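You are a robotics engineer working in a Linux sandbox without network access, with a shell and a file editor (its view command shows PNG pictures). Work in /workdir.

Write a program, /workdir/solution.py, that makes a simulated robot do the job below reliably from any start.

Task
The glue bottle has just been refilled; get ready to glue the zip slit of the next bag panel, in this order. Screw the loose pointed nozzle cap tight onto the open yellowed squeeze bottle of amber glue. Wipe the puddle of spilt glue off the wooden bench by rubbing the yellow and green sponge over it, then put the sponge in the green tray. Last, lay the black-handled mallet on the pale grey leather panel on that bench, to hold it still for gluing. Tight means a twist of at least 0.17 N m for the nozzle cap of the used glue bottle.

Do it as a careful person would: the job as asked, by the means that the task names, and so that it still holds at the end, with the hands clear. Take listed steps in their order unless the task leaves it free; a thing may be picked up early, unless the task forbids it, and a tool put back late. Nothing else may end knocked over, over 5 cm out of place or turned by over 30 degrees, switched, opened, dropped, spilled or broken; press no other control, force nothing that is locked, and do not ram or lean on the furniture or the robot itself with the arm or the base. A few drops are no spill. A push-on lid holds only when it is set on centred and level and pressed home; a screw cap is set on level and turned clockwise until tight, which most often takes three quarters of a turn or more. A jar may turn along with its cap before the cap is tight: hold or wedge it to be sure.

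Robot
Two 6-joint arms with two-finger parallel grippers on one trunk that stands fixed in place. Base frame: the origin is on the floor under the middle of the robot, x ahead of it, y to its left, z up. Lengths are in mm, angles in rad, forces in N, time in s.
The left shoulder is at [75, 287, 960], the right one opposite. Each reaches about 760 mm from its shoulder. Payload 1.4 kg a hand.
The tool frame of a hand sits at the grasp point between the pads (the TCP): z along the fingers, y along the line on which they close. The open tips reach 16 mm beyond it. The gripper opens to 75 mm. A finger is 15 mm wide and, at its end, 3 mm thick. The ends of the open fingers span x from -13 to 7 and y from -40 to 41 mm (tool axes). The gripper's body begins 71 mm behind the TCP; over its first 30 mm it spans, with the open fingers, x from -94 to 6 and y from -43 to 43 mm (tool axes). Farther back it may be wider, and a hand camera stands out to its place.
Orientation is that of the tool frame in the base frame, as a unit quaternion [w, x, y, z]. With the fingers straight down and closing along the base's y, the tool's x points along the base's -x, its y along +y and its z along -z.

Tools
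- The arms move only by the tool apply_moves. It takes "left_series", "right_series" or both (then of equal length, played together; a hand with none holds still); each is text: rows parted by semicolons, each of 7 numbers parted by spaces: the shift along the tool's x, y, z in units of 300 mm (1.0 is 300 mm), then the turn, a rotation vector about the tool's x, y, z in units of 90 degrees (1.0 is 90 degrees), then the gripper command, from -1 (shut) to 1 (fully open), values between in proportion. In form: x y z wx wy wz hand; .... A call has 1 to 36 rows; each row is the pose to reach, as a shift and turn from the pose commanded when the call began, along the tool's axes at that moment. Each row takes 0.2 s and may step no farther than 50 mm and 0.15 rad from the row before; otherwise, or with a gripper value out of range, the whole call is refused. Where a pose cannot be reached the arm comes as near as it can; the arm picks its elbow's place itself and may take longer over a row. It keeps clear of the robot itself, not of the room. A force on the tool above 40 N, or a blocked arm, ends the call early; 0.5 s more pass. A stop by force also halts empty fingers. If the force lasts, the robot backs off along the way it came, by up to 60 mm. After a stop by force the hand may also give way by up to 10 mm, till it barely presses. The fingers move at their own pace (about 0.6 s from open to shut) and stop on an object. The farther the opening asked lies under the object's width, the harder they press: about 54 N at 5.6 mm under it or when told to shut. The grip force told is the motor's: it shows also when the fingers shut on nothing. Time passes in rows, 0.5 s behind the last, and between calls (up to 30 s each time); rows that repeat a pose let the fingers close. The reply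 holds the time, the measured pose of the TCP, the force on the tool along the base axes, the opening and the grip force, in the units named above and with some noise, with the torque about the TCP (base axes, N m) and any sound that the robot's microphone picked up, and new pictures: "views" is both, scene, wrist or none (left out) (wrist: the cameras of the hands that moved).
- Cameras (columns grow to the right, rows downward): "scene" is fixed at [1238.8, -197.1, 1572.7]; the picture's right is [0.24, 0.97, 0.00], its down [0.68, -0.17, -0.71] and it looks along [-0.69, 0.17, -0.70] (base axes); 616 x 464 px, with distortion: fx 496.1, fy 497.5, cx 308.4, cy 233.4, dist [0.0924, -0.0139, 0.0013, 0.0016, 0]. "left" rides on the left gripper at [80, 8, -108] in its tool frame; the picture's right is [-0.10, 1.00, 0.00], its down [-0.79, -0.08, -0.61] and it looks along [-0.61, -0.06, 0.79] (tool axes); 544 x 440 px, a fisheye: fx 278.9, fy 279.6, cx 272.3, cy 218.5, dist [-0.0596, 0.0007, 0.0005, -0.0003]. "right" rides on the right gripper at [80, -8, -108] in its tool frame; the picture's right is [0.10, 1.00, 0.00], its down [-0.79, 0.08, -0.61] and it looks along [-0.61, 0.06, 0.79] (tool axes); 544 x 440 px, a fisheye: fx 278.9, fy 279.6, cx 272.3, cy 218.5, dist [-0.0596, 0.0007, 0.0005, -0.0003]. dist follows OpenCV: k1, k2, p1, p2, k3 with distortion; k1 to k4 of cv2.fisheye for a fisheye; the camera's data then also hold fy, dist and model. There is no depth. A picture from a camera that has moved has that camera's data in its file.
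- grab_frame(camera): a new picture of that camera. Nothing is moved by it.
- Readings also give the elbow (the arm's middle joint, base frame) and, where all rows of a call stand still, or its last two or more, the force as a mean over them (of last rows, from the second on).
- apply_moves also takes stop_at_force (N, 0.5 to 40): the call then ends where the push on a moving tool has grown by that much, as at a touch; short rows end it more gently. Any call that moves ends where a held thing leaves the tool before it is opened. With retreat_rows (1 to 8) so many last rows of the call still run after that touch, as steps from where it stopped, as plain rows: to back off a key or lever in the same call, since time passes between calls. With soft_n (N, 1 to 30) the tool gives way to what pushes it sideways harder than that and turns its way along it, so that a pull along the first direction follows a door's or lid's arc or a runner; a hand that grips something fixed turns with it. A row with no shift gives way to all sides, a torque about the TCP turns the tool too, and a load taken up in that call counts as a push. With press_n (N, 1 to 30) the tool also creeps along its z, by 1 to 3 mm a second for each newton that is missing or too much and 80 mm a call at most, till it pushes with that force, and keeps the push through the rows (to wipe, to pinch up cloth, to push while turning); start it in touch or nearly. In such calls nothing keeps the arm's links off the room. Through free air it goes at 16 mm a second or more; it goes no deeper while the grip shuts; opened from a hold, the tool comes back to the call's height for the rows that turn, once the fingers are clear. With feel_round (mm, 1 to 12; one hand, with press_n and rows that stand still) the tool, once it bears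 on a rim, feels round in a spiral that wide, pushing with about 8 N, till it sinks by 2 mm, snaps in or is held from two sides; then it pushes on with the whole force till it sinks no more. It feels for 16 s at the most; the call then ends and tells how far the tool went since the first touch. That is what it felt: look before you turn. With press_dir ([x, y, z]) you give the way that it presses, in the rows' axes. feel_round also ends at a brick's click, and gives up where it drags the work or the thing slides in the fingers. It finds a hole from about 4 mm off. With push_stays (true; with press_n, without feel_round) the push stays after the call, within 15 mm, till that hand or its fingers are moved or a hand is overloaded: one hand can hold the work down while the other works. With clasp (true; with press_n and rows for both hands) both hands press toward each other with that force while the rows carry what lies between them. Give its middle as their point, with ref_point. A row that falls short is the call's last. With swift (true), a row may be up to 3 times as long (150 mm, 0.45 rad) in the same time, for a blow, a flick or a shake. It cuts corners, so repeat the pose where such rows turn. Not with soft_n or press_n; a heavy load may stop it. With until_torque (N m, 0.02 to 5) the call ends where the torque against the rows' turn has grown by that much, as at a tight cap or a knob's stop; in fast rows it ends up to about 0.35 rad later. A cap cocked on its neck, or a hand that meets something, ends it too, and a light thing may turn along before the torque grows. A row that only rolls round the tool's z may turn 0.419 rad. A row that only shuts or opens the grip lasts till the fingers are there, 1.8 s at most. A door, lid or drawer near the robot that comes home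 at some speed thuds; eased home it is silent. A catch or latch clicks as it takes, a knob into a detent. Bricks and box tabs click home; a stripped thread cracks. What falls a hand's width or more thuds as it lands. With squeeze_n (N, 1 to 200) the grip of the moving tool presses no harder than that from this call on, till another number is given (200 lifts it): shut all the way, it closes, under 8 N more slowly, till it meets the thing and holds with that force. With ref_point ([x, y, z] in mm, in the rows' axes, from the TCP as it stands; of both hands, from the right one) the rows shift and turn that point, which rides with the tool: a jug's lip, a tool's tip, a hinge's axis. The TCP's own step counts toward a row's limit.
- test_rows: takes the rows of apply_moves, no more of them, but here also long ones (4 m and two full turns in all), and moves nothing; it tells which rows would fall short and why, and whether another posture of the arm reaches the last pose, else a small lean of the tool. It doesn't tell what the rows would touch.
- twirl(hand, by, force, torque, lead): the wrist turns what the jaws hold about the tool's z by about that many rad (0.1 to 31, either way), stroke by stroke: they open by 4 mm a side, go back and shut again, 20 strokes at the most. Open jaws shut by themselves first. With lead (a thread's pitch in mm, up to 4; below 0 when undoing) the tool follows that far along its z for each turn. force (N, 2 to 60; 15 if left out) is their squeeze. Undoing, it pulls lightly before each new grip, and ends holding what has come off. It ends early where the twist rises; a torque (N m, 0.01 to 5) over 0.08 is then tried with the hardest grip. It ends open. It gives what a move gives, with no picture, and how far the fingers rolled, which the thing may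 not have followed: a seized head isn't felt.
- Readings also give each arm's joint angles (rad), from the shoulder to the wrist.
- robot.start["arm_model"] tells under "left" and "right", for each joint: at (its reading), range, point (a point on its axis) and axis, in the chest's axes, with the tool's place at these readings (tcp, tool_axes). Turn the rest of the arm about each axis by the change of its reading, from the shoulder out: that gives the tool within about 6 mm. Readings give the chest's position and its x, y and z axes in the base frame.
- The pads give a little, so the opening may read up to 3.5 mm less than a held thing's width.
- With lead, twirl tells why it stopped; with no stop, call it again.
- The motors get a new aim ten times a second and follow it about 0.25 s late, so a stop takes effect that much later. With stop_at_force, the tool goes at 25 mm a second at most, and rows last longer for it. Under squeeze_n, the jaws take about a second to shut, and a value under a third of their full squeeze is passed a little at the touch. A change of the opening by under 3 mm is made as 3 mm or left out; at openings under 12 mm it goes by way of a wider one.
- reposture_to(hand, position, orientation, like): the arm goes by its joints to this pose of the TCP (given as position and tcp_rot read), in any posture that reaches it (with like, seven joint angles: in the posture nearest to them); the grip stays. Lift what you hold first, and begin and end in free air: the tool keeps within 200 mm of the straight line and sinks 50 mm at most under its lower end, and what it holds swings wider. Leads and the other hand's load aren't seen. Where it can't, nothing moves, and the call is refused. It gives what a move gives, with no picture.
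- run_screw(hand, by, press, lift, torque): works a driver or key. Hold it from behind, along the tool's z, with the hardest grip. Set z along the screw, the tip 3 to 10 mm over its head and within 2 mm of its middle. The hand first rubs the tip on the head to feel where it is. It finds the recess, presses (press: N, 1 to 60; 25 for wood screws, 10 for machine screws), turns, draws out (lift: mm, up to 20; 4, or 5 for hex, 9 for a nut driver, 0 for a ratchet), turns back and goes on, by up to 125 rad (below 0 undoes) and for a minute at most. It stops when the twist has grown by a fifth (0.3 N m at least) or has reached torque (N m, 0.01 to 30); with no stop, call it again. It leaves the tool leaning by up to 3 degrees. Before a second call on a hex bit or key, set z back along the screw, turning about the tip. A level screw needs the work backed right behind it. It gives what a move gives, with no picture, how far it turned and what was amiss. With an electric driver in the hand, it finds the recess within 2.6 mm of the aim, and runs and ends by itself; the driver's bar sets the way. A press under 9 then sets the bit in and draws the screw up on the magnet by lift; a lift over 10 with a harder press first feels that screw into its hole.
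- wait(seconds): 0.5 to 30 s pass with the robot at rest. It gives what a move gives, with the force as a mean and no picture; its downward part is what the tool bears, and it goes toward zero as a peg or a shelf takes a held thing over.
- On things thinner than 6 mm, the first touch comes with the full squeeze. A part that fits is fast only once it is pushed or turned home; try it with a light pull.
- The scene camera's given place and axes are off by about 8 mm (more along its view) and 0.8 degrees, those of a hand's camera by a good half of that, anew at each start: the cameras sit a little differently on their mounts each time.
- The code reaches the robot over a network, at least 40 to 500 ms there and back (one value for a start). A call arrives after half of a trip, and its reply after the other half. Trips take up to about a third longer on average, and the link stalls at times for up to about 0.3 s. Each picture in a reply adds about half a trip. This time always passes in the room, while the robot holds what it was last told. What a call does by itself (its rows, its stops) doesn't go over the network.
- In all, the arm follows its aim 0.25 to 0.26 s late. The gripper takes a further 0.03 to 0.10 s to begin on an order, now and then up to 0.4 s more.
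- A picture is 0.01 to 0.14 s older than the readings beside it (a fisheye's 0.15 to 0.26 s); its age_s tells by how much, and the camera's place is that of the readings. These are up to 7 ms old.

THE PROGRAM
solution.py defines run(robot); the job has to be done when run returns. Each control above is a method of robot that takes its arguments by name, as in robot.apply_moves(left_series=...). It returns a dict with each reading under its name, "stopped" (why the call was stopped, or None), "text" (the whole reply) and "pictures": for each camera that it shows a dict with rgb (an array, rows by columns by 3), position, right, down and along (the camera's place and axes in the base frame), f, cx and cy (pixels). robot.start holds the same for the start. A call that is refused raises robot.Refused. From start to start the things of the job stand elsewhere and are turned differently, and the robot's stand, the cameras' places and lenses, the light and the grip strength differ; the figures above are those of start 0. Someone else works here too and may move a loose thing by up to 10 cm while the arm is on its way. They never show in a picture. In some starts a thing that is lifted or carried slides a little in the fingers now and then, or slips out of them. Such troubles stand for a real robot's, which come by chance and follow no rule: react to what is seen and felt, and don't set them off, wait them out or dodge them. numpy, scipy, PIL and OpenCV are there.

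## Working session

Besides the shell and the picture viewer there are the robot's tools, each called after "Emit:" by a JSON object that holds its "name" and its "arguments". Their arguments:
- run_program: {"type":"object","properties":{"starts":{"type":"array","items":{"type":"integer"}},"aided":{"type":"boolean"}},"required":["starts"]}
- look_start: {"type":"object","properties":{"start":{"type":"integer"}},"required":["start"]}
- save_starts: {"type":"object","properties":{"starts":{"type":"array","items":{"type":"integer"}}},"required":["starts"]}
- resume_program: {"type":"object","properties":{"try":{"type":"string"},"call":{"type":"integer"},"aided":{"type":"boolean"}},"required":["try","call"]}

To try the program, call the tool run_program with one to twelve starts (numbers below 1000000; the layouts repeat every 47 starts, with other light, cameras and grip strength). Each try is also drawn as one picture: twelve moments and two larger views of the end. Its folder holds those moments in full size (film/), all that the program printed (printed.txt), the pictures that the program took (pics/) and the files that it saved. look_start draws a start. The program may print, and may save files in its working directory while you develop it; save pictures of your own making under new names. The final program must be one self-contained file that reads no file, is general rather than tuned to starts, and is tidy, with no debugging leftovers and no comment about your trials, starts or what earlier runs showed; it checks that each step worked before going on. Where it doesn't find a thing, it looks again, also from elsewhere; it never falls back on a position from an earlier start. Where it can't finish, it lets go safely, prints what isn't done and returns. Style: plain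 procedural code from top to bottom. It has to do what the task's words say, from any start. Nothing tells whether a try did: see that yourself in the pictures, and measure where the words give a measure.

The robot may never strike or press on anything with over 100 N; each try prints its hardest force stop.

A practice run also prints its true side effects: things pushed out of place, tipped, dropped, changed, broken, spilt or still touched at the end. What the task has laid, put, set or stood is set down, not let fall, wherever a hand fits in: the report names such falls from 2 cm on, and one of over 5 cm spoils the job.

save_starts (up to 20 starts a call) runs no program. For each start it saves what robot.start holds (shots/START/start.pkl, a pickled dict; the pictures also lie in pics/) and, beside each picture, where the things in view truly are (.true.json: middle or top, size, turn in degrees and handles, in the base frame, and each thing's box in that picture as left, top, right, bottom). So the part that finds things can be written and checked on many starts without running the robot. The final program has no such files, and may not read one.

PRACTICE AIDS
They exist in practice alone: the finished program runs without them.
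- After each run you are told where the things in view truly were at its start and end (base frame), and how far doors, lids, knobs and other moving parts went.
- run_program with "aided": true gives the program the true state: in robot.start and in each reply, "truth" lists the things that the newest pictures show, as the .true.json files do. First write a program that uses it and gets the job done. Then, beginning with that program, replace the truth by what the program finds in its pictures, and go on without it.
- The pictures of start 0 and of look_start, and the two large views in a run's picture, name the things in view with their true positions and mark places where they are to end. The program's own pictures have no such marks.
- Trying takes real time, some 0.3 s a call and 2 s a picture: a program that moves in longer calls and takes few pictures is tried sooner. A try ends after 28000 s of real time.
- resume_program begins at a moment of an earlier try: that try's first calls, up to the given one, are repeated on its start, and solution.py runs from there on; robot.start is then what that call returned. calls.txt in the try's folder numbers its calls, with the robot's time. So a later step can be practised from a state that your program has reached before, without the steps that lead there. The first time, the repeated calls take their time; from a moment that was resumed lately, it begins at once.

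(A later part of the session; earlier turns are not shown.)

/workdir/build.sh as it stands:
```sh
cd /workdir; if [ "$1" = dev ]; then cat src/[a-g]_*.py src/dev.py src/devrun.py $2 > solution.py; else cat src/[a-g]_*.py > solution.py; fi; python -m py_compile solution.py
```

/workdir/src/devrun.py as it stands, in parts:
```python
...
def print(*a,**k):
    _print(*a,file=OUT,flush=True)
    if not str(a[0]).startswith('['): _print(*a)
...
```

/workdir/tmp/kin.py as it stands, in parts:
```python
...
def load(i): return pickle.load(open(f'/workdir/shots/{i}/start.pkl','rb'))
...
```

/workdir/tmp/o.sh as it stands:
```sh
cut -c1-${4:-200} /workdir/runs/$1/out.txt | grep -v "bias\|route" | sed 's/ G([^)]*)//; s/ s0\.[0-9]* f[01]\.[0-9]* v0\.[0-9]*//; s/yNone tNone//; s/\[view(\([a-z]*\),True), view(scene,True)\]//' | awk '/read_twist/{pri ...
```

```bash
cd /workdir; for s in 474 521 568 615; do echo == $s; sh tmp/o.sh 050_start$s | grep -v "best_wipe\|^ \|usable\|^arr\|take_stock" | cut -c1-200 | head -32; done
```

```text
== 474
[12] best_slide  -> [G(sponge p[-6.  2. 28.] z[ 0.34 -0.2  -0.92] c1.5), [P([598.7 158.5] 75 b0), P([558.7 158.5] 55 b0)]]  
[16] check_on [sponge]  -> 0.00 spo=0.90 bot=0.41/0.85 cap=0.89/0.73 tra=0.58 pan=0.89 mal=0.73/0.78 | spo:0.88/1.00 now P([598.7 158.5] 75 b0) tru
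[18] lower left P([598.7 158.5] 75 b0) [55, 42] -> 40.92 tcp[588.1 146.8  68.8] op75.0 F[-3.7, 0.3, 1.9] [604, 145, 776] yNone tNon
[20] check_on [sponge]  -> 0.00 spo=0.86 bot=0.42/0.65 cap=0.89/0.74 tra=0.54 pan=0.89 mal=0.73/0.80 | spo:0.84/1.00 now P([598.7 158.5] 75 b0) tru
[26] lower left P([598.7 158.5] 75 b0) [30, 20, 10, 0] -> -1.27 tcp[595.3 153.4  26.6] op75.0 F[6.3, -3.1, -0.5] [604, 145, 776] yN
[27] shut_on left -> None tcp[595.  153.5  26.5] op56.0 F[3.9, -1.4, -1.1] [604, 145, 776]  
[30] let_go left P([555.3 158.8] 55 b0) -> None tcp[551.3 154.7  25.3] op75.0 F[2.2, -1.1, -1.4] 
[33] check_on [sponge]  -> 5.44 spo=0.73 bot=0.41/0.84 cap=0.89/0.73 tra=0.55 pan=0.90 mal=0.72/0.78 | spo:0.87/1.00 now P([560.3 157.8] 55 b0) true [565, 145, 776] 
[37] check_on [sponge]  -> 0.00 spo=0.90 bot=0.42/0.84 cap=0.88/0.73 tra=0.54 pan=0.90 mal=0.73/0.78 | spo:0.90/1.00 now P([560.3 157.8] 55 b0) true [565, 145, 776] 
[39] lower left P([560.3 157.8] 55 b0) [55, 42] -> 41.40 tcp[552.7 146.8  68.8] op75.0 F[1.0, -1.2, 1.1] [565, 145, 776]  
[41] check_on [sponge]  -> 0.00 spo=0.86 bot=0.41/0.85 cap=0.88/0.73 tra=0.55 pan=0.90 mal=0.73/0.79 | spo:0.87/1.00 now P([560.3 157.8] 55 b0) true [565, 145, 776] 
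[47] lower left P([560.3 157.8] 55 b0) [30, 20, 10, 0] -> 6.55 tcp[559.8 152.3  34. ] op75.0 F[-2.6, 1.4, -1.3] [565, 145, 776]  
the fingers met something on the way down to the sponge; trying again
[70] check_on [sponge]  -> 0.00 spo=0.89 bot=0.42/0.84 tra=0.53 pan=0.90 mal=0.72/0.78 cap=0.89/0.73 | spo:0.89/1.00 now P([560.1 157.8] 55 b0) tru
[72] lower left P([560.1 157.8] 55 b0) [55, 42] -> 38.56 tcp[547.4 143.2  66. ] op75.0 F[-0.6, -0.4, 1.4] [565, 145, 776] yNone tNo
[74] check_on [sponge]  -> 0.00 spo=0.86 bot=0.42/0.64 tra=0.55 pan=0.90 mal=0.71/0.78 cap=0.88/0.73 | spo:0.86/1.00 now P([560.1 157.8] 55 b0) tru
[80] lower left P([560.1 157.8] 55 b0) [30, 20, 10, 0] -> -0.11 tcp[554.8 151.6  27.3] op75.0 F[-5.5, 0.6, -0.4] [565, 145, 776] yN
[81] shut_on left -> None tcp[557.5 150.   31.2] op31.9 F[0.8, -0.9, 2.3] [567, 144, 777]  
[82] check_hold left -> None tcp[542.1 132.1  96.4] op30.8 F[0.2, -0.3, -3.0][550, 127, 839]  
[82] HELD tcp[542.1 132.1  96.4] op30.8 F[0.2, -0.3, -3.0]
[84] check_hold left -> None tcp[478.5 389.  100.1] op30.8 F[4.1, 0.6, 0.6][498, 377, 844]  
[86] check_on [tray]  -> 0.00 tra=0.78 bot=0.42/0.85 pan=0.89 mal=0.71/0.79 cap=0.89/0.75 | tra:0.77/1.00 now P([510.6 396.1] 42 b0) true [524, 386
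[92] lower left P([510.6 396.1] 12 b3) [50, 35, 20, 1] -> 2.84 tcp[503.9 395.6  37. ] op30.8 F[-4.4, -0.4, 1.8] [522, 385, 783]  
[94] let_go left P([511.5 395.6] 12 b3) -> None tcp[500.8 393.4  31.1] op75.0 F[-0.2, 0.7, 1.6] 
[99] sponge_in_tray  -> True  
[99] cpu 27 pictures 37 time 201.3
== 521
[16] best_slide  -> [G(sponge p[-6.  2. 28.] z[ 0.34 -0.2  -0.92] c1.5), [P([599.3 159.5] 75 b0), P([559.3 159.5] 55 b0)]]  
[20] check_on [sponge]  -> 0.00 spo=0.92 bot=0.20/0.86 cap=0.79/0.73 tra=0.58 pan=0.91 mal=0.64/0.80 | spo:0.89/1.00 now P([599.3 159.5] 75 b0) tru
[22] lower left P([599.3 159.5] 75 b0) [55, 42] -> 41.88 tcp[590.2 147.1  69.7] op75.0 F[-5.6, 3.9, 0.8] [604, 145, 776] yNone tNon
[24] check_on [sponge]  -> 0.00 spo=0.90 bot=0.20/0.74 cap=0.79/0.73 tra=0.54 pan=0.91 mal=0.64/0.79 | spo:0.86/1.00 now P([599.3 159.5] 75 b0) tru
[30] lower left P([599.3 159.5] 75 b0) [30, 20, 10, 0] -> 0.01 tcp[594.3 155.6  27.9] op75.0 F[8.1, -3.5, -2.0] [604, 145, 776] yNo
[31] shut_on left -> None tcp[595.5 155.3  31.1] op56.1 F[-0.6, 0.4, -2.1] [604, 145, 779]  
[34] let_go left P([553.  159.8] 55 b0) -> None tcp[548.9 157.1  28.2] op75.0 F[-2.1, 0.6, -0.6] 
[37] check_on [sponge]  -> 4.35 spo=0.82 bot=0.19/0.87 cap=0.79/0.73 tra=0.55 pan=0.92 mal=0.64/0.79 | spo:0.91/1.00 now P([556.5 160.3] 54 b0) true [561, 147, 776] 
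[41] check_on [sponge]  -> 0.00 spo=0.93 bot=0.20/0.87 cap=0.80/0.73 tra=0.56 pan=0.92 mal=0.64/0.80 | spo:0.92/1.00 now P([556.5 160.3] 54 b0) true [561, 147, 776] 
[43] lower left P([556.5 160.3] 54 b0) [55, 42] -> 40.14 tcp[548.6 150.   67.6] op75.0 F[1.2, -2.0, 1.5] [561, 147, 776]  
[45] check_on [sponge]  -> 0.00 spo=0.90 bot=0.20/0.87 cap=0.79/0.73 tra=0.56 pan=0.92 mal=0.64/0.80 | spo:0.89/1.00 now P([556.5 160.3] 54 b0) true [561, 147, 776] 
[51] lower left P([556.5 160.3] 54 b0) [30, 20, 10, 0] -> -1.56 tcp[552.8 154.7  25.9] op75.0 F[3.5, -0.8, -0.7] [561, 147, 776]  
[52] shut_on left -> None tcp[553.  154.3  29.7] op34.4 F[-0.2, 0.1, 0.8] [561, 146, 778]  
[53] check_hold left -> None tcp[540.8 141.3  95.1] op33.2 F[-1.4, 0.5, -2.9][548, 134, 841]  
[53] HELD tcp[540.8 141.3  95.1] op33.2 F[-1.4, 0.5, -2.9]
[55] check_hold left -> None tcp[488.2 391.3  97.1] op33.2 F[4.6, -0.1, 0.2][504, 378, 843]  
[57] check_on [tray]  -> 0.00 tra=0.76 bot=0.19/0.87 cap=0.78/0.73 pan=0.91 mal=0.64/0.79 | tra:0.76/1.00 now P([511.2 397.3] 42 b0) true [524, 386
[63] lower left P([511.2 397.3] 12 b3) [50, 35, 20, 1] -> 1.42 tcp[504.2 395.6  34.1] op33.2 F[-0.7, 0.1, 2.1] [519, 384, 783]  
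[65] let_go left P([510.5 397.6] 12 b3) -> None tcp[503.3 395.4  30.5] op74.7 F[-1.2, -0.7, 1.5] 
[70] sponge_in_tray  -> True  
[70] cpu 17 pictures 28 time 115.6
== 568
[12] best_slide  -> [G(sponge p[-6.  2. 28.] z[ 0.34 -0.2  -0.92] c1.5), [P([597.9 158.9] 75 b0), P([557.9 158.9] 55 b0)]]  
[16] check_on [sponge]  -> 0.00 spo=0.91 bot=0.17/0.85 cap=0.70/0.70 tra=0.52 pan=0.90 mal=0.66/0.81 | spo:0.88/1.00 now P([597.9 158.9] 75 b0) tru
[18] lower left P([597.9 158.9] 75 b0) [55, 42] -> 41.25 tcp[587.6 145.4  69.1] op75.0 F[-5.3, 2.1, 0.7] [604, 145, 776] yNone tNon
[20] check_on [sponge]  -> 0.00 spo=0.88 bot=0.16/0.66 cap=0.70/0.70 tra=0.51 pan=0.90 mal=0.66/0.80 | spo:0.86/1.00 now P([597.9 158.9] 75 b0) tru
[26] lower left P([597.9 158.9] 75 b0) [30, 20, 10, 0] -> -1.17 tcp[594.5 153.9  26.7] op75.0 F[1.8, 0.0, -0.1] [604, 145, 776] yNo
[27] shut_on left -> None tcp[594.2 154.1  25.7] op56.0 F[-2.0, 0.0, 1.1] [604, 145, 776]  
[30] let_go left P([557.2 158.4] 55 b0) -> None tcp[558.5 151.7  26.7] op75.0 F[-0.2, -0.3, 0.5] 
[33] check_on [sponge]  -> 7.66 spo=0.64 bot=0.17/0.85 cap=0.75/0.72 tra!0.47 pan=0.91 mal=0.66/0.80 | spo:0.88/1.00 tra:0.62/1.00 now P([564.4 156.1] 55 b0) true [5
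[37] check_on [sponge]  -> 0.00 spo=0.91 bot=0.15/0.86 cap=0.71/0.70 tra!0.47 pan=0.90 mal=0.66/0.80 | spo:0.92/1.00 tra:0.62/1.00 now P([564.4 156.1] 55 b0) true [5
[39] lower left P([564.4 156.1] 55 b0) [55, 42] -> 38.10 tcp[555.8 143.9  65.5] op75.0 F[2.5, -0.5, 2.0] [570, 143, 776]  
[41] check_on [sponge]  -> 0.00 spo=0.88 bot=0.17/0.86 cap=0.71/0.72 tra!0.48 pan=0.91 mal=0.66/0.82 | spo:0.89/1.00 tra:0.62/1.00 now P([564.4 156.1] 55 b0) true [5
[47] lower left P([564.4 156.1] 55 b0) [30, 20, 10, 0] -> 0.20 tcp[560.1 151.5  27.6] op75.0 F[0.3, 0.2, -0.9] [570, 143, 776]  
[48] shut_on left -> None tcp[562.4 151.8  32.6] op32.8 F[-4.3, 1.9, -0.3] [572, 142, 778]  
[49] check_hold left -> None tcp[551.5 139.   98.4] op31.5 F[1.2, -0.4, -1.9][559, 132, 842]  
[49] HELD tcp[551.5 139.   98.4] op31.5 F[1.2, -0.4, -1.9]
[51] check_hold left -> None tcp[485.6 390.6  99.8] op31.5 F[3.5, 0.0, -0.8][508, 379, 846]  
[53] check_on [tray]  -> 4.57 tra=0.68 bot=0.16/0.86 cap=0.71/0.70 pan=0.90 mal=0.66/0.82 | tra:0.73/1.00 now P([513.3 397.4] 42 b0) true [524, 386
[59] lower left P([513.3 397.4] 12 b3) [50, 35, 20, 1] -> 1.48 tcp[509.3 395.3  37.1] op31.5 F[-2.5, 0.9, 3.0] [525, 386, 783]  
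[61] let_go left P([513.  397.9] 12 b3) -> None tcp[508.3 396.8  35.4] op74.9 F[-1.7, -1.1, 1.4] 
[66] sponge_in_tray  -> True  
[66] cpu 16 pictures 26 time 120.9
== 615
[16] best_slide  -> [G(sponge p[-6.  2. 28.] z[ 0.34 -0.2  -0.92] c1.5), [P([598.8 159.6] 75 b0), P([558.8 159.6] 55 b0)]]  
[20] check_on [sponge]  -> 0.00 spo=0.92 bot=0.23/0.86 cap=0.65/0.72 tra=0.77 pan=0.90 mal=0.57/0.83 | spo:0.89/1.00 now P([598.8 159.6] 75 b0) tru
[22] lower left P([598.8 159.6] 75 b0) [55, 42] -> 43.93 tcp[589.8 146.3  71.8] op75.1 F[-0.7, -0.1, 1.7] [604, 145, 776] yNone tNo
[24] check_on [sponge]  -> 0.00 spo=0.91 bot=0.26/0.72 cap=0.72/0.72 tra=0.77 pan=0.89 mal=0.56/0.84 | spo:0.88/1.00 now P([598.8 159.6] 75 b0) tru
[30] lower left P([598.8 159.6] 75 b0) [30, 20, 10, 0] -> -1.47 tcp[593.2 154.3  26.4] op75.1 F[-3.7, 0.4, 1.2] [604, 145, 776] yNo
[31] shut_on left -> None tcp[593.8 154.3  25.1] op56.0 F[-0.6, 0.9, 0.8] [603, 145, 776]  
[34] let_go left P([558.2 159.5] 55 b0) -> None tcp[557.3 153.   26.6] op74.8 F[-0.4, -0.2, 0.2] 
[37] check_on [sponge]  -> 6.59 spo=0.68 bot=0.25/0.86 cap=0.67/0.72 tra=0.74 pan=0.91 mal=0.57/0.83 | spo:0.89/1.00 now P([564.5 157.9] 55 b0) true [569, 144, 776] 
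[41] check_on [sponge]  -> 0.00 spo=0.93 bot=0.23/0.86 cap=0.67/0.72 tra=0.75 pan=0.90 mal=0.56/0.84 | spo:0.92/1.00 now P([564.5 157.9] 55 b0) true [569, 144, 776] 
[43] lower left P([564.5 157.9] 55 b0) [55, 42] -> 39.57 tcp[556.6 145.5  67. ] op74.8 F[-13.7, 5.1, 0.2] [569, 144, 776]  
[45] check_on [sponge]  -> 0.00 spo=0.90 bot=0.25/0.86 cap=0.62/0.73 tra=0.76 pan=0.90 mal=0.56/0.84 | spo:0.90/1.00 now P([564.5 157.9] 55 b0) true [569, 144, 776] 
[51] lower left P([564.5 157.9] 55 b0) [30, 20, 10, 0] -> 0.24 tcp[561.3 150.9  27.7] op74.8 F[13.0, -3.6, -0.1] [569, 144, 776]  
[52] shut_on left -> None tcp[561.1 153.2  26.8] op35.7 F[-3.9, 1.0, -0.2] [570, 144, 778]  
[53] check_hold left -> None tcp[554.3 140.8  97.5] op35.4 F[2.8, -0.1, -0.6][561, 134, 846]  
[53] HELD tcp[554.3 140.8  97.5] op35.4 F[2.8, -0.1, -0.6]
[55] check_hold left -> None tcp[487.2 391.8  95.7] op35.4 F[4.1, -0.1, -0.8][508, 379, 847]  
[57] check_on [tray]  -> 0.00 tra=0.84 bot=0.24/0.86 cap=0.66/0.71 pan=0.90 mal=0.57/0.84 | tra:0.84/1.00 now P([510.8 397.5] 42 b0) true [524, 386
[63] lower left P([510.8 397.5] 12 b3) [50, 35, 20, 1] -> 1.68 tcp[505.  397.2  31.5] op35.7 F[-6.4, -1.2, 2.0] [521, 385, 782]  
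[65] let_go left P([510.9 397. ] 12 b3) -> None tcp[503.5 395.8  26.1] op74.5 F[-1.4, 0.3, 1.0] 
[70] sponge_in_tray  -> True  
[70] cpu 17 pictures 28 time 130.3
```

```bash
cd /workdir; sh build.sh dev
```

```text
(no output)
```

Emit:
{"name": "run_program", "arguments": {"starts": [662,498,499,470,486,488]}}

```text
start 662: the program ran to its end; ended at 568 s after 327 calls; force stops 0; side effects: none; picture: runs/051_start662/film.png
truly, at the start (base frame, mm): used glue bottle middle [439.0, -208.0, 819.0], turned -43.0 degrees; sponge middle [604.0, 145.0, 776.0]; tray for finished tags top [524.0, 386.0, 763.0], turned 41.0 degrees; two-faced mallet middle [685.0, -332.0, 772.0], turned 138.0 degrees; top panel of the left pile middle [700.0, -36.0, 763.0], its own corners [[661.0, 78.0, 764.0], [599.0, -103.0, 762.0], [724.0, -146.0, 763.0], [786.0, 36.0, 762.0]], 100% lying open; nozzle cap of the used glue bottle middle [490.0, -360.0, 793.0], turned -90.0 degrees; tray for finished tags middle [524.0, 386.0, 772.0], turned 41.0 degrees
truly, at the end (base frame, mm): used glue bottle middle [439.0, -209.0, 819.0], turned -45.0 degrees; sponge middle [525.0, 385.0, 780.0]; tray for finished tags top [524.0, 386.0, 763.0], turned 41.0 degrees; two-faced mallet middle [692.0, -4.0, 773.0], turned 160.0 degrees; top panel of the left pile middle [701.0, -36.0, 761.0], its own corners [[661.0, 79.0, 761.0], [600.0, -103.0, 761.0], [726.0, -145.0, 761.0], [786.0, 37.0, 761.0]], 100% lying open; tray for finished tags middle [524.0, 386.0, 772.0], turned 41.0 degrees; nozzle cap of the used glue bottle middle [439.0, -209.0, 898.0], turned -150.0 degrees; glue brush middle [535.0, -776.0, 765.0], turned -87.0 degrees
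the sponge is not where it was; trying again
Done: cap tight, spill wiped, sponge in the tray, mallet on the panel.

start 498: the program ran to its end; ended at 803 s after 420 calls; force stops 0; side effects: mallet was dropped, not set down; two-faced mallet was let fall 12 cm into its place; picture: runs/051_start498/film.png
truly, at the start (base frame, mm): used glue bottle middle [537.0, -178.0, 819.0], turned -113.0 degrees; sponge middle [442.0, 84.0, 776.0]; tray for finished tags top [582.0, 255.0, 763.0], turned 174.0 degrees; two-faced mallet middle [603.0, -505.0, 772.0], turned -12.0 degrees; top panel of the left pile middle [700.0, -36.0, 763.0], its own corners [[661.0, 78.0, 764.0], [599.0, -103.0, 762.0], [724.0, -146.0, 763.0], [786.0, 36.0, 762.0]], 100% lying open; nozzle cap of the used glue bottle middle [490.0, -360.0, 793.0], turned -90.0 degrees; tray for finished tags middle [582.0, 255.0, 772.0], turned 174.0 degrees
truly, at the end (base frame, mm): used glue bottle middle [539.0, -177.0, 819.0], turned -115.0 degrees; sponge middle [582.0, 254.0, 780.0]; tray for finished tags top [582.0, 255.0, 763.0], turned 174.0 degrees; two-faced mallet middle [698.0, -161.0, 773.0], turned 128.0 degrees; top panel of the left pile middle [700.0, -36.0, 761.0], its own corners [[661.0, 79.0, 762.0], [599.0, -103.0, 761.0], [724.0, -146.0, 761.0], [786.0, 36.0, 761.0]], 100% lying open; nozzle cap of the used glue bottle middle [539.0, -177.0, 898.0], turned -173.0 degrees; tray for finished tags middle [582.0, 255.0, 772.0], turned 174.0 degrees; glue brush middle [535.0, -776.0, 765.0], turned -87.0 degrees
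the right arm stopped: stopped in row 8 (right hand): the held thing left the tool; the commanded pose is now the measured one; trying again
the right arm stopped: stopped in row 26 (right hand): the held thing left the tool; the commanded pose is now the measured one; trying again
the right hand has no way to grasp the mallet; trying again
the right hand has no way to grasp the mallet; trying again
the right hand has no way to grasp the mallet; giving up
Stopped because the right hand has no way to grasp the mallet. Not done: laying the mallet on the panel.

start 499: the program ran to its end; ended at 538 s after 323 calls; force stops 0; side effects: none; picture: runs/051_start499/film.png
truly, at the start (base frame, mm): used glue bottle middle [516.0, -208.0, 819.0], turned 128.0 degrees; sponge middle [465.0, 173.0, 776.0]; tray for finished tags top [509.0, 460.0, 763.0], turned -143.0 degrees; two-faced mallet middle [821.0, -299.0, 772.0], turned 84.0 degrees; top panel of the left pile middle [650.0, 64.0, 763.0], its own corners [[611.0, 178.0, 764.0], [549.0, -3.0, 762.0], [674.0, -46.0, 763.0], [736.0, 136.0, 762.0]], 100% lying open; nozzle cap of the used glue bottle middle [440.0, -260.0, 793.0], turned -90.0 degrees; glue brush middle [485.0, -676.0, 765.0], turned -87.0 degrees; lid of the glue pot middle [510.0, -750.0, 818.0], turned -90.0 degrees; glue pot middle [510.0, -750.0, 791.0], turned -90.0 degrees; tray for finished tags middle [509.0, 460.0, 772.0], turned -143.0 degrees
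truly, at the end (base frame, mm): used glue bottle middle [514.0, -208.0, 819.0], turned 128.0 degrees; sponge middle [506.0, 458.0, 780.0]; tray for finished tags top [509.0, 460.0, 763.0], turned -143.0 degrees; two-faced mallet middle [643.0, 85.0, 773.0], turned 153.0 degrees; top panel of the left pile middle [650.0, 64.0, 761.0], its own corners [[611.0, 179.0, 762.0], [549.0, -3.0, 761.0], [674.0, -46.0, 761.0], [736.0, 136.0, 761.0]], 100% lying open; tray for finished tags middle [509.0, 460.0, 772.0], turned -143.0 degrees; nozzle cap of the used glue bottle middle [514.0, -208.0, 898.0], turned -135.0 degrees; glue brush middle [485.0, -676.0, 765.0], turned -87.0 degrees; lid of the glue pot middle [510.0, -750.0, 818.0], turned -90.0 degrees; glue pot middle [510.0, -750.0, 791.0], turned -90.0 degrees; nozzle cap of the new glue bottle middle [650.0, -750.0, 898.0], turned -70.0 degrees; pencil middle [730.0, 460.0, 764.0], turned -80.0 degrees; crepe rubber block middle [690.0, -670.0, 769.0], turned -70.0 degrees; new glue bottle middle [650.0, -750.0, 819.0], turned -70.0 degrees; blunt bone folder middle [770.0, -529.0, 763.0], turned -78.0 degrees; steel star stamp middle [480.0, -819.0, 767.0], turned -90.0 degrees
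truly, parts that move: drying fan speed dial turns from 0 (shut) to 120 (open) degrees: 0 at the start, 0 to 0 on the way, 0 at the end
Done: cap tight, spill wiped, sponge in the tray, mallet on the panel.

start 470: the program ran to its end; ended at 578 s after 313 calls; force stops 0; side effects: none; picture: runs/051_start470/film.png
truly, at the start (base frame, mm): used glue bottle middle [550.0, -141.0, 819.0], turned 105.0 degrees; sponge middle [460.0, 117.0, 776.0]; tray for finished tags top [506.0, 354.0, 763.0], turned -68.0 degrees; two-faced mallet middle [715.0, -285.0, 772.0], turned -160.0 degrees; top panel of the left pile middle [700.0, 14.0, 763.0], its own corners [[661.0, 128.0, 764.0], [599.0, -53.0, 762.0], [724.0, -96.0, 763.0], [786.0, 86.0, 762.0]], 100% lying open; nozzle cap of the used glue bottle middle [490.0, -310.0, 793.0], turned -90.0 degrees; tray for finished tags middle [506.0, 354.0, 772.0], turned -68.0 degrees
truly, at the end (base frame, mm): used glue bottle middle [547.0, -145.0, 819.0], turned 97.0 degrees; sponge middle [509.0, 353.0, 780.0]; tray for finished tags top [506.0, 354.0, 763.0], turned -68.0 degrees; two-faced mallet middle [669.0, 52.0, 773.0], turned -176.0 degrees; top panel of the left pile middle [701.0, 14.0, 761.0], its own corners [[660.0, 128.0, 760.0], [601.0, -54.0, 761.0], [727.0, -95.0, 761.0], [786.0, 87.0, 761.0]], 100% lying open; tray for finished tags middle [506.0, 354.0, 772.0], turned -68.0 degrees; nozzle cap of the used glue bottle middle [547.0, -145.0, 898.0], turned 156.0 degrees; glue brush middle [535.0, -726.0, 765.0], turned -87.0 degrees; lid of the glue pot middle [560.0, -800.0, 818.0], turned -90.0 degrees; glue pot middle [560.0, -800.0, 791.0], turned -90.0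 degrees
Done: cap tight, spill wiped, sponge in the tray, mallet on the panel.

start 486: the program ran to its end; ended at 471 s after 263 calls; force stops 0; side effects: none; picture: runs/051_start486/film.png
truly, at the start (base frame, mm): used glue bottle middle [473.0, -219.0, 819.0], turned -108.0 degrees; sponge middle [410.0, 93.0, 776.0]; tray for finished tags top [502.0, 337.0, 763.0], turned -83.0 degrees; two-faced mallet middle [488.0, -517.0, 772.0], turned -4.0 degrees; top panel of the left pile middle [600.0, -36.0, 763.0], its own corners [[561.0, 79.0, 764.0], [499.0, -103.0, 762.0], [624.0, -146.0, 763.0], [686.0, 36.0, 762.0]], 100% lying open; nozzle cap of the used glue bottle middle [390.0, -360.0, 793.0], turned -90.0 degrees; glue brush middle [435.0, -776.0, 765.0], turned -87.0 degrees; tray for finished tags middle [502.0, 337.0, 772.0], turned -83.0 degrees
truly, at the end (base frame, mm): used glue bottle middle [472.0, -219.0, 819.0], turned -108.0 degrees; sponge middle [502.0, 335.0, 780.0]; tray for finished tags top [502.0, 337.0, 763.0], turned -83.0 degrees; two-faced mallet middle [591.0, -10.0, 773.0], turned 161.0 degrees; top panel of the left pile middle [600.0, -36.0, 761.0], its own corners [[561.0, 78.0, 761.0], [499.0, -103.0, 761.0], [624.0, -146.0, 761.0], [686.0, 36.0, 761.0]], 100% lying open; nozzle cap of the used glue bottle middle [472.0, -219.0, 898.0], turned -144.0 degrees; tray for finished tags middle [502.0, 337.0, 772.0], turned -83.0 degrees; pencil middle [680.0, 360.0, 764.0], turned -80.0 degrees; glue brush middle [435.0, -776.0, 765.0], turned -87.0 degrees; blunt bone folder middle [720.0, -629.0, 763.0], turned -78.0 degrees; rubber stamp middle [770.0, 360.0, 799.0], turned -85.0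 degrees; lid of the glue pot middle [460.0, -850.0, 818.0], turned -90.0 degrees
truly, parts that move: drying fan speed dial turns from 0 (shut) to 120 (open) degrees: 0 at the start, 0 to 0 on the way, 0 at the end; drying fan vanes turns from 0 (shut) to 180 (open) degrees: 0 at the start, 0 to 0 on the way, 0 at the end
Done: cap tight, spill wiped, sponge in the tray, mallet on the panel.

start 488: the program ran to its end; ended at 496 s after 282 calls; force stops 0; side effects: none; picture: runs/051_start488/film.png
truly, at the start (base frame, mm): used glue bottle middle [405.0, -124.0, 819.0], turned 126.0 degrees; sponge middle [400.0, 129.0, 776.0]; tray for finished tags top [588.0, 349.0, 763.0], turned 84.0 degrees; two-faced mallet middle [579.0, -247.0, 772.0], turned -156.0 degrees; top panel of the left pile middle [650.0, 14.0, 763.0], its own corners [[611.0, 128.0, 764.0], [549.0, -53.0, 762.0], [674.0, -96.0, 763.0], [736.0, 86.0, 762.0]], 100% lying open; nozzle cap of the used glue bottle middle [440.0, -310.0, 793.0], turned -90.0 degrees; tray for finished tags middle [588.0, 349.0, 772.0], turned 84.0 degrees; glue brush middle [485.0, -726.0, 765.0], turned -87.0 degrees
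truly, at the end (base frame, mm): used glue bottle middle [401.0, -125.0, 819.0], turned 120.0 degrees; sponge middle [587.0, 346.0, 780.0]; tray for finished tags top [588.0, 349.0, 763.0], turned 84.0 degrees; two-faced mallet middle [640.0, 50.0, 773.0], turned 161.0 degrees; top panel of the left pile middle [652.0, 14.0, 761.0], its own corners [[612.0, 128.0, 761.0], [551.0, -53.0, 761.0], [676.0, -96.0, 761.0], [738.0, 86.0, 761.0]], 100% lying open; tray for finished tags middle [588.0, 349.0, 772.0], turned 84.0 degrees; nozzle cap of the used glue bottle middle [401.0, -125.0, 898.0], turned -147.0 degrees; glue brush middle [485.0, -726.0, 765.0], turned -87.0 degrees; lid of the glue pot middle [510.0, -800.0, 818.0], turned -90.0 degrees; pencil middle [730.0, 410.0, 764.0], turned -80.0 degrees; glue pot middle [510.0, -800.0, 791.0], turned -90.0 degrees
truly, parts that move: drying fan speed dial turns from 0 (shut) to 120 (open) degrees: 0 at the start, 0 to 0 on the way, 0 at the end; drying fan vanes turns from 0 (shut) to 180 (open) degrees: 0 at the start, 0 to 0 on the way, 0 at the end
Done: cap tight, spill wiped, sponge in the tray, mallet on the panel.
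```

```bash
cd /workdir; sh tmp/o.sh 051_start498 | grep -v "best_wipe\|^ [a-z]\|^arr" | cut -c1-230 | sed -n '/sponge_in_tray/,$p'; echo; sh tmp/o.sh 051_start662 | grep -v "best_wipe\|^ [a-z]\|^arr" | cut -c1-230 | sed -n '/glue_left/,/trying again/p' | head -30
```

```text
[282] sponge_in_tray  -> True  
[282] usable  -> [G(mallet p[-109.   31.   20.] z[ 0.   -0.64 -0.77] c4.3),, G(mallet p[-66.   2.  23.] z[ 0.72 -0.17 -0.67] c4.7), G(mallet p[
[282] best_slide  -> [G(mallet p[-109.  -30.   20.] z[ 0.    0.47 -0.88] c1.9), [P([ 600.6 -508.6] 258 b0), P([ 600.6 -508.6] 278 b0), P([ 600.6 -508.6] 298 b0)]]  
[286] check_on [mallet]  -> 0.38 mal=0.51/0.72 bot=0.43/0.76 tra=0.81 pan=0.91 | mal:0.47/0.72 now P([ 600.2 -508.6] 258 b0) true  2.0s
[288] lower right P([ 600.2 -508.6] 258 b0) [55, 42] -> 42.12 tcp[ 584.  -393.9   62.5] op54.2 F[-5.2, -0.2, 0.4]  
[290] check_on [mallet]  -> 0.48 mal=0.42/0.68 bot=0.43/0.73 tra=0.81 pan=0.91 | mal:0.33/0.56 now P([ 600.4 -508.4] 257 b0) true  2.0s
[296] lower right P([ 600.4 -508.4] 257 b0) [30, 20, 10, 0] -> -0.66 tcp[ 595.4 -395.1   19.8] op54.2 F[-2.8, -0.2, -0.6]  
[297] shut_on right -> None tcp[ 595.6 -395.5   19.5] op30.9 F[5.2, -1.1, 0.1]  
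[300] let_go right P([ 603.8 -510.2] -62 b0) -> None tcp[ 523.4 -428.2   18.4] op53.9 F[3.8, -1.4, -0.6] 
[303] check_on [mallet]  -> 5.07 mal=0.36/0.72 bot=0.42/0.72 tra=0.80 pan=0.89 | mal:0.45/0.72 now P([ 604.7 -505.7] -62 b0) true  2.1s
[307] check_on [mallet]  -> 1.53 mal=0.63/0.77 bot!0.43/0.47 tra=0.79 pan=0.90 | mal:0.63/0.78 bot:- now P([ 605.1 -506.9] -62 b0) true  2.7s
[309] lower right P([ 605.1 -506.9] -62 b0) [55, 42] -> 42.83 tcp[ 573.8 -436.    66.5] op37.0 F[3.6, 0.6, 1.9]  
[311] check_on [mallet]  -> 0.30 mal=0.60/0.75 bot!0.42/0.40 tra=0.80 pan=0.90 | mal:0.61/0.75 bot:- now P([ 605.  -506.7] -62 b0) true  3.1s
[317] lower right P([ 605.  -506.7] -62 b0) [30, 20, 10, 0] -> 1.60 tcp[ 576.5 -449.5   25.3] op37.0 F[-4.0, 0.3, 1.3]  
[318] shut_on right -> None tcp[ 576.7 -449.2   24.9] op13.1 F[-5.5, 0.4, 1.1]  
[320] anchor right -> None adrift False 
the right arm stopped: stopped in row 8 (right hand): the held thing left the tool; the commanded pose is now the measured one; trying again
[339] cap_on_bottle  -> True None 
[339] take_stock  -> None bottleP([ 536.3 -180. ] 0 b0) true 
[] 4.5s
[339] usable  -> [G(mallet p[-109.   31.   20.] z[ 0.   -0.64 -0.77] c4.3),, G(mallet p[-109.   32.   19.] z[ 0.   -0.72 -0.69] c4.5), G(mallet p[
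[343] check_on [mallet]  -> 0.43 mal=0.62/0.76 bot=0.43/0.69 tra=0.80 pan=0.90 | mal:0.61/0.76 now P([ 598.2 -505.1] 300 b0) true  2.0s
[345] lower right P([ 598.2 -505.1] 300 b0) [55, 42] -> 43.52 tcp[ 560.9 -427.5   67.2] op37.1 F[0.6, 0.4, 0.8]  
[347] check_on [mallet]  -> 1.30 mal=0.59/0.72 bot!0.43/0.55 tra=0.80 pan=0.90 | mal:0.59/0.72 bot:- now P([ 597.5 -504.1] 300 b0) true  2.9s
[353] lower right P([ 597.5 -504.1] 300 b0) [30, 20, 10, 0] -> -1.18 tcp[ 563.  -440.5   22.5] op37.1 F[-1.8, 0.4, 0.5]  
[354] shut_on right -> None tcp[ 563.3 -440.2   22.9] op13.1 F[-6.1, 0.4, 0.5]  
[355] check_hold right -> None tcp[ 554.6 -405.6   90.6] op13.1 F[0.1, -1.0, -6.4] 
[357] anchor right -> None adrift False 
the right arm stopped: stopped in row 26 (right hand): the held thing left the tool; the commanded pose is now the measured one; trying again
[376] cap_on_bottle  -> True None 
[376] take_stock  -> None bottleP([ 536.7 -180.1] 0 b0) true 
[] 4.9s
[376] usable  -> [G(mallet p[-109.   31.   20.] z[ 0.   -0.64 -0.77] c4.3),, G(mallet p[-109.   31.   20.] z[ 0.   -0.54 -0.84] c5.0), G(mallet
the right hand has no way to grasp the mallet; trying again
[395] cap_on_bottle  -> True None 
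[395] take_stock  -> None bottleP([ 536.5 -180.1] 0 b0) true 
[] 4.7s
[395] usable  -> [G(mallet p[-109.   31.   20.] z[ 0.   -0.64 -0.77] c4.3),, G(mallet p[-109.   31.   20.] z[ 0.   -0.54 -0.84] c5.0), G(mallet
the right hand has no way to grasp the mallet; trying again
[414] cap_on_bottle  -> True None 
[414] take_stock  -> None bottleP([ 536.7 -179.9] 0 b0) true 
[] 4.9s
[414] usable  -> [G(mallet p[-109.   31.   20.] z[ 0.   -0.64 -0.77] c4.3),, G(mallet p[-109.   31.   20.] z[ 0.   -0.54 -0.84] c5.1), G(mallet
the right hand has no way to grasp the mallet; giving up
Stopped because the right hand has no way to grasp the mallet. Not done: laying the mallet on the panel.
[420] cpu 92 pictures 89 time 803.1

[156] glue_left  -> arr2078  
[156] usable  -> [G(sponge p[-7.  0. 27.] z[ 0.47  0.   -0.88] c1.9),, G(sponge p[-6.  0. 27.] z[ 0.34  0.   -0.94] c2.4), G(sponge p[10. -0. 26.] z[
[156] best_slide  -> [G(sponge p[-6.  2. 28.] z[ 0.34 -0.2  -0.92] c1.5), [P([598.7 160.5] 75 b0), P([558.7 160.5] 55 b0)]]  
[160] check_on [sponge]  -> 0.00 spo=0.92 bot=0.27/0.78 tra=0.76 pan=0.90 mal=0.54/0.82 | spo:0.90/1.00 now P([598.7 160.5] 75 b0) true  
[162] lower left P([598.7 160.5] 75 b0) [55, 42] -> 38.55 tcp[588.4 147.9  66.4] op74.8 F[1.1, -1.5, 0.3]  
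[164] check_on [sponge]  -> 0.00 spo=0.89 bot=0.27/0.60 tra=0.76 pan=0.88 mal=0.54/0.82 | spo:0.87/1.00 now P([598.7 160.5] 75 b0) true  
[170] lower left P([598.7 160.5] 75 b0) [30, 20, 10, 0] -> -1.57 tcp[595.6 156.1  26.3] op74.8 F[1.6, -0.1, -1.5]  
[171] shut_on left -> None tcp[596.7 156.8  30.1] op52.5 F[11.3, -3.8, 0.3]  
[174] let_go left P([557.4 159.2] 55 b0) -> None tcp[554.4 156.6  28.7] op75.0 F[-0.4, 0.9, -0.6] 
the sponge is not where it was; trying again
[200] glue_left  -> arr2078  
[200] usable  -> [G(sponge p[-7.  0. 27.] z[ 0.47  0.   -0.88] c1.8),, G(sponge p[-6.  0. 27.] z[ 0.34  0.   -0.94] c2.4), G(sponge p[10. -0. 26.] z[
[204] check_on [sponge]  -> 0.00 spo=0.91 bot=0.28/0.78 tra=0.77 pan=0.91 mal=0.58/0.81 | spo:0.87/1.00 now P([541.9 225.2] 41 b0) true  
[206] lower left P([541.9 225.2] 41 b0) [55, 42] -> 42.22 tcp[527.8 213.1  69.6] op75.0 F[-0.4, -1.2, 0.8]  
[208] check_on [sponge]  -> 0.00 spo=0.88 bot=0.28/0.78 tra=0.77 pan=0.91 mal=0.58/0.81 | spo:0.85/1.00 now P([541.9 225.2] 41 b0) true  
[214] lower left P([541.9 225.2] 41 b0) [30, 20, 10, 0] -> -2.12 tcp[535.  220.5  25.3] op75.0 F[-3.3, 0.9, 2.4]  
[215] shut_on left -> None tcp[535.4 220.8  25.3] op35.5 F[-1.6, 1.0, 3.0]  
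[216] check_hold left -> None tcp[516.  206.7  91.2] op34.0 F[0.4, 1.5, -2.7] 
[217] check_hold left -> None tcp[471.7 -56.9  98.2] op34.0 F[-2.9, 3.2, -0.7] 
[219] check_on []  -> 0.00 bot=0.45/0.69 tra=0.88 pan=0.91 mal=0.57/0.79 |  
[224] lower left P([501.8 -68.2] -17 b0) [45, 30, 18, 8, 0] -> 3.05 tcp[493.9 -67.2  28.4] op34.0 F[4.3, -4.1, 1.2]  
[229] check_hold left -> None tcp[451.7 -25.6  87.5] op34.0 F[4.9, -2.7, -0.4] 
[234] lower left P([480.7 -35.4] -17 b0) [45, 30, 18, 8, 0] -> 3.25 tcp[474.3 -34.9  28.6] op34.0 F[0.8, -0.4, 1.8]  
[239] check_hold left -> None tcp[499.7 -34.9  84.6] op34.0 F[2.9, -3.5, -0.3] 
[244] lower left P([529.9 -45.6] -17 b0) [45, 30, 18, 8, 0] -> 2.83 tcp[523.7 -43.8  28.1] op34.0 F[1.0, -1.9, 2.3]  
[249] check_hold left -> None tcp[474.9   9.1  90.4] op34.0 F[-1.5, 0.3, -2.0] 
[254] lower left P([507.   -1.7] -17 b0) [45, 30, 18, 8, 0] -> 2.15 tcp[499.8  -0.6  27.5] op34.0 F[-0.9, 1.9, 1.7]  
[258] rub  -> None tcp[480.  -54.7  63.6] op34.0 F[5.4, -5.2, -1.1] 
[262] glue_left  -> arr108  
[263] check_hold left -> None tcp[490.7  45.2  97.4] op34.0 F[-2.2, 1.4, -0.2] 
```

View /workdir/runs/051_start498/film.png

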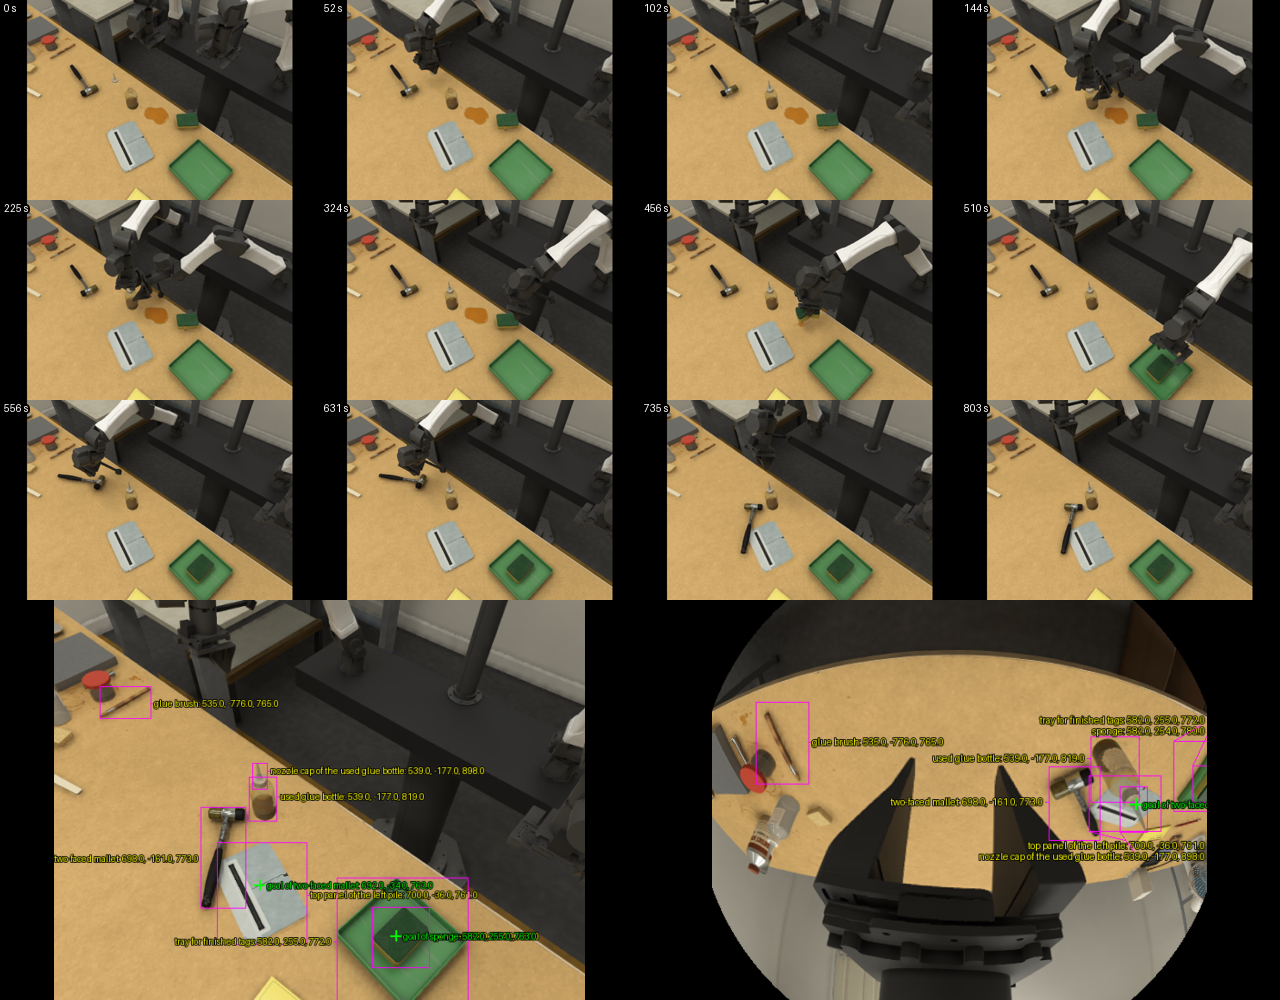

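```bash
cd /workdir; cat > tmp/t110.py <<'E'
import pickle,glob,numpy as np,re,sys
from scipy.spatial.transform import Rotation as Ro
for d in sorted(glob.glob('/workdir/runs/0[3-9]*_start*/')):
    try: L=pickle.load(open(d+'log.pkl','rb'))
    except Exception as e: continue
    C=L['calls']; held=None; out=[]
    txt=open(d+'out.txt').read()
    if 'sponge_in_tray' not in txt: continue
    n0=int(re.search(r'\[(\d+)\] sponge_in_tray',txt).group(1))
    for i,c in enumerate(C):
        if i<n0: continue
        r=c[2]
        if 'right_opening' not in r: continue
        s=c[1].get('right_series')
        if s is None: continue
        g=float(s.split()[-1])
        if g==-1 and held is None and r['right_opening']>5:
            w,x,y,z=r['right_tcp_rot']; R=Ro.from_quat([x,y,z,w]).as_matrix()
            held=dict(i=i+1,op=r['right_opening'],gf=r['right_gripper_force'],lean=np.degrees(np.arccos(-R[2,2])),roll=np.degrees(np.arcsin(R[2,1])),ops=[],zs=[],z0=r['right_position'][2],t=r['time_s'])
        elif held is not None:
            if g!=-1 or r['stopped']:
                if held['zs'] and max(held['zs'])-held['z0']>25 or r['stopped']:
                    out.append('  call %d op %.1f gf %.0f lean %.0f roll %.0f ops %.1f..%.1f %s'%(held['i'],held['op'],held['gf'],held['lean'],held['roll'],min(held['ops'] or [0]),max(held['ops'] or [0]),('DROP +%d %s h=%.0f dt=%.1f'%(i+1-held['i'],r['stopped'][:18],r['right_position'][2]-held['z0'],r['time_s']-held['t'])) if r['stopped'] else ''))
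                held=None
            else: held['ops'].append(r['right_opening']); held['zs'].append(r['right_position'][2])
    for o in out: print(d.split('/')[-2],o)
E
ls runs/*/log.pkl | wc -l; python tmp/t110.py
```

```text
144
032_start294   call 210 op 13.5 gf 60 lean 42 roll -6 ops 13.5..13.5 
032_start295   call 209 op 13.2 gf 58 lean 36 roll -11 ops 12.9..13.2 
032_start302   call 251 op 13.3 gf 57 lean 46 roll -2 ops 13.3..13.3 
032_start303   call 229 op 13.6 gf 56 lean 48 roll -1 ops 13.3..13.6 
033_start297   call 216 op 30.4 gf 59 lean 34 roll -3 ops 30.4..30.4 
033_start329   call 245 op 30.2 gf 54 lean 45 roll -14 ops 30.2..30.2 
033_start343   call 238 op 30.4 gf 54 lean 49 roll -7 ops 30.4..30.4 
033_start356   call 289 op 30.1 gf 59 lean 34 roll 11 ops 30.1..30.1 DROP +2 stopped in row 4 ( h=186 dt=4.1
033_start356   call 347 op 30.4 gf 58 lean 45 roll -4 ops 30.4..30.6 
033_start367   call 241 op 13.2 gf 57 lean 39 roll -17 ops 13.2..13.2 
033_start375   call 258 op 30.4 gf 50 lean 37 roll 1 ops 30.4..30.4 
034_start298   call 236 op 13.4 gf 53 lean 29 roll -1 ops 13.4..13.4 
034_start299   call 288 op 13.3 gf 58 lean 41 roll 3 ops 13.3..13.3 
034_start300   call 226 op 30.4 gf 50 lean 39 roll 1 ops 30.4..30.7 
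034_start301   call 229 op 13.7 gf 58 lean 30 roll -1 ops 13.7..13.7 
034_start305   call 274 op 13.2 gf 58 lean 46 roll -13 ops 13.2..13.2 
034_start306   call 309 op 13.6 gf 56 lean 31 roll 1 ops 13.4..13.4 
035_start307   call 231 op 30.2 gf 52 lean 36 roll 12 ops 30.2..30.2 
035_start308   call 249 op 13.2 gf 50 lean 45 roll -16 ops 13.2..13.2 
035_start312   call 328 op 13.5 gf 54 lean 35 roll 0 ops 13.5..13.5 
035_start313   call 222 op 12.9 gf 59 lean 37 roll -14 ops 12.9..13.3 
035_start314   call 262 op 13.3 gf 50 lean 46 roll -16 ops 13.3..13.3 DROP +2 stopped in row 4 ( h=227 dt=4.5
035_start314   call 299 op 30.2 gf 49 lean 36 roll 11 ops 30.2..30.2 
035_start315   call 227 op 13.3 gf 56 lean 35 roll -16 ops 13.3..13.3 DROP +2 stopped in row 8 ( h=75 dt=4.8
035_start315   call 264 op 13.3 gf 56 lean 35 roll -16 ops 13.3..13.3 
038_start316   call 263 op 13.3 gf 59 lean 47 roll -0 ops 0.0..0.0 DROP +1 stopped in row 9 ( h=94 dt=2.5
038_start316   call 299 op 13.3 gf 59 lean 47 roll -0 ops 13.3..13.3 
038_start317   call 243 op 13.6 gf 53 lean 36 roll 4 ops 13.6..13.6 
038_start321   call 226 op 13.6 gf 54 lean 34 roll 0 ops 13.6..13.6 
038_start322   call 245 op 30.5 gf 54 lean 28 roll 14 ops 30.5..30.5 
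044_start299   call 264 op 13.5 gf 57 lean 42 roll 2 ops 13.5..13.5 
044_start315   call 257 op 13.3 gf 56 lean 35 roll -15 ops 12.9..13.3 
044_start318   call 270 op 13.4 gf 52 lean 42 roll -0 ops 13.4..13.6 
044_start319   call 318 op 13.1 gf 58 lean 43 roll -13 ops 13.1..13.1 
044_start340   call 340 op 13.0 gf 53 lean 43 roll -15 ops 13.0..13.0 
044_start343   call 304 op 30.4 gf 54 lean 49 roll -7 ops 30.4..30.4 
045_start323   call 257 op 13.6 gf 51 lean 36 roll -3 ops 13.6..13.6 
045_start324   call 277 op 13.5 gf 59 lean 36 roll 3 ops 13.5..13.5 
045_start325   call 277 op 30.6 gf 60 lean 43 roll -4 ops 30.6..30.6 
045_start326   call 258 op 13.4 gf 59 lean 36 roll -2 ops 13.4..13.4 
045_start327   call 306 op 13.7 gf 50 lean 34 roll -1 ops 13.7..13.7 
045_start390   call 322 op 30.6 gf 54 lean 49 roll -7 ops 30.6..30.6 
046_start297   call 307 op 30.4 gf 59 lean 33 roll -3 ops 30.4..30.4 
046_start299   call 283 op 13.5 gf 58 lean 42 roll 2 ops 13.5..13.5 
046_start299   call 327 op 13.5 gf 58 lean 42 roll 3 ops 13.5..13.5 
046_start307   call 302 op 30.2 gf 52 lean 36 roll 12 ops 30.2..30.2 
046_start315   call 266 op 12.9 gf 56 lean 35 roll -15 ops 12.9..13.3 
046_start323   call 279 op 13.6 gf 51 lean 36 roll -2 ops 13.6..13.6 
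046_start323   call 323 op 13.4 gf 51 lean 36 roll -2 ops 13.4..13.4 
046_start325   call 288 op 30.6 gf 60 lean 43 roll -4 ops 30.6..30.6 
047_start471   call 259 op 13.6 gf 53 lean 35 roll 1 ops 13.6..13.6 
047_start472   call 263 op 30.1 gf 54 lean 47 roll 15 ops 30.1..30.1 
047_start473   call 265 op 13.5 gf 56 lean 46 roll 2 ops 13.5..13.5 
047_start475   call 289 op 30.5 gf 51 lean 39 roll 0 ops 30.5..30.5 
047_start476   call 324 op 30.4 gf 58 lean 46 roll 0 ops 30.4..30.4 
048_start477   call 258 op 30.4 gf 60 lean 32 roll 2 ops 30.4..30.4 
048_start478   call 246 op 13.0 gf 56 lean 39 roll -11 ops 13.0..13.0 
048_start479   call 310 op 13.4 gf 60 lean 45 roll 2 ops 13.4..13.4 
048_start480   call 318 op 30.2 gf 56 lean 36 roll 14 ops 30.2..30.2 
048_start482   call 267 op 13.3 gf 61 lean 41 roll -6 ops 13.3..13.3 
048_start521   call 355 op 30.4 gf 51 lean 39 roll -3 ops 30.4..30.4 
049_start483   call 258 op 13.1 gf 58 lean 36 roll -11 ops 13.0..13.0 
049_start490   call 308 op 13.3 gf 57 lean 46 roll -3 ops 13.3..13.3 
049_start491   call 291 op 13.5 gf 56 lean 48 roll -1 ops 13.5..13.5 
049_start492   call 321 op 13.0 gf 59 lean 42 roll -13 ops 13.0..13.3 
051_start470   call 296 op 30.4 gf 54 lean 46 roll -14 ops 30.1..30.4 
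051_start486   call 245 op 13.5 gf 52 lean 29 roll -1 ops 13.5..13.5 
051_start488   call 264 op 30.7 gf 50 lean 39 roll 1 ops 30.7..30.7 
051_start498   call 318 op 13.1 gf 54 lean 44 roll -12 ops 0.0..0.0 DROP +1 stopped in row 8 ( h=78 dt=2.5
051_start498   call 354 op 13.1 gf 53 lean 44 roll -13 ops 13.1..13.1 DROP +2 stopped in row 26  h=168 dt=8.2
051_start499   call 306 op 13.5 gf 51 lean 46 roll 1 ops 13.5..13.5 
051_start662   call 309 op 30.5 gf 51 lean 39 roll -3 ops 30.5..30.5 
```

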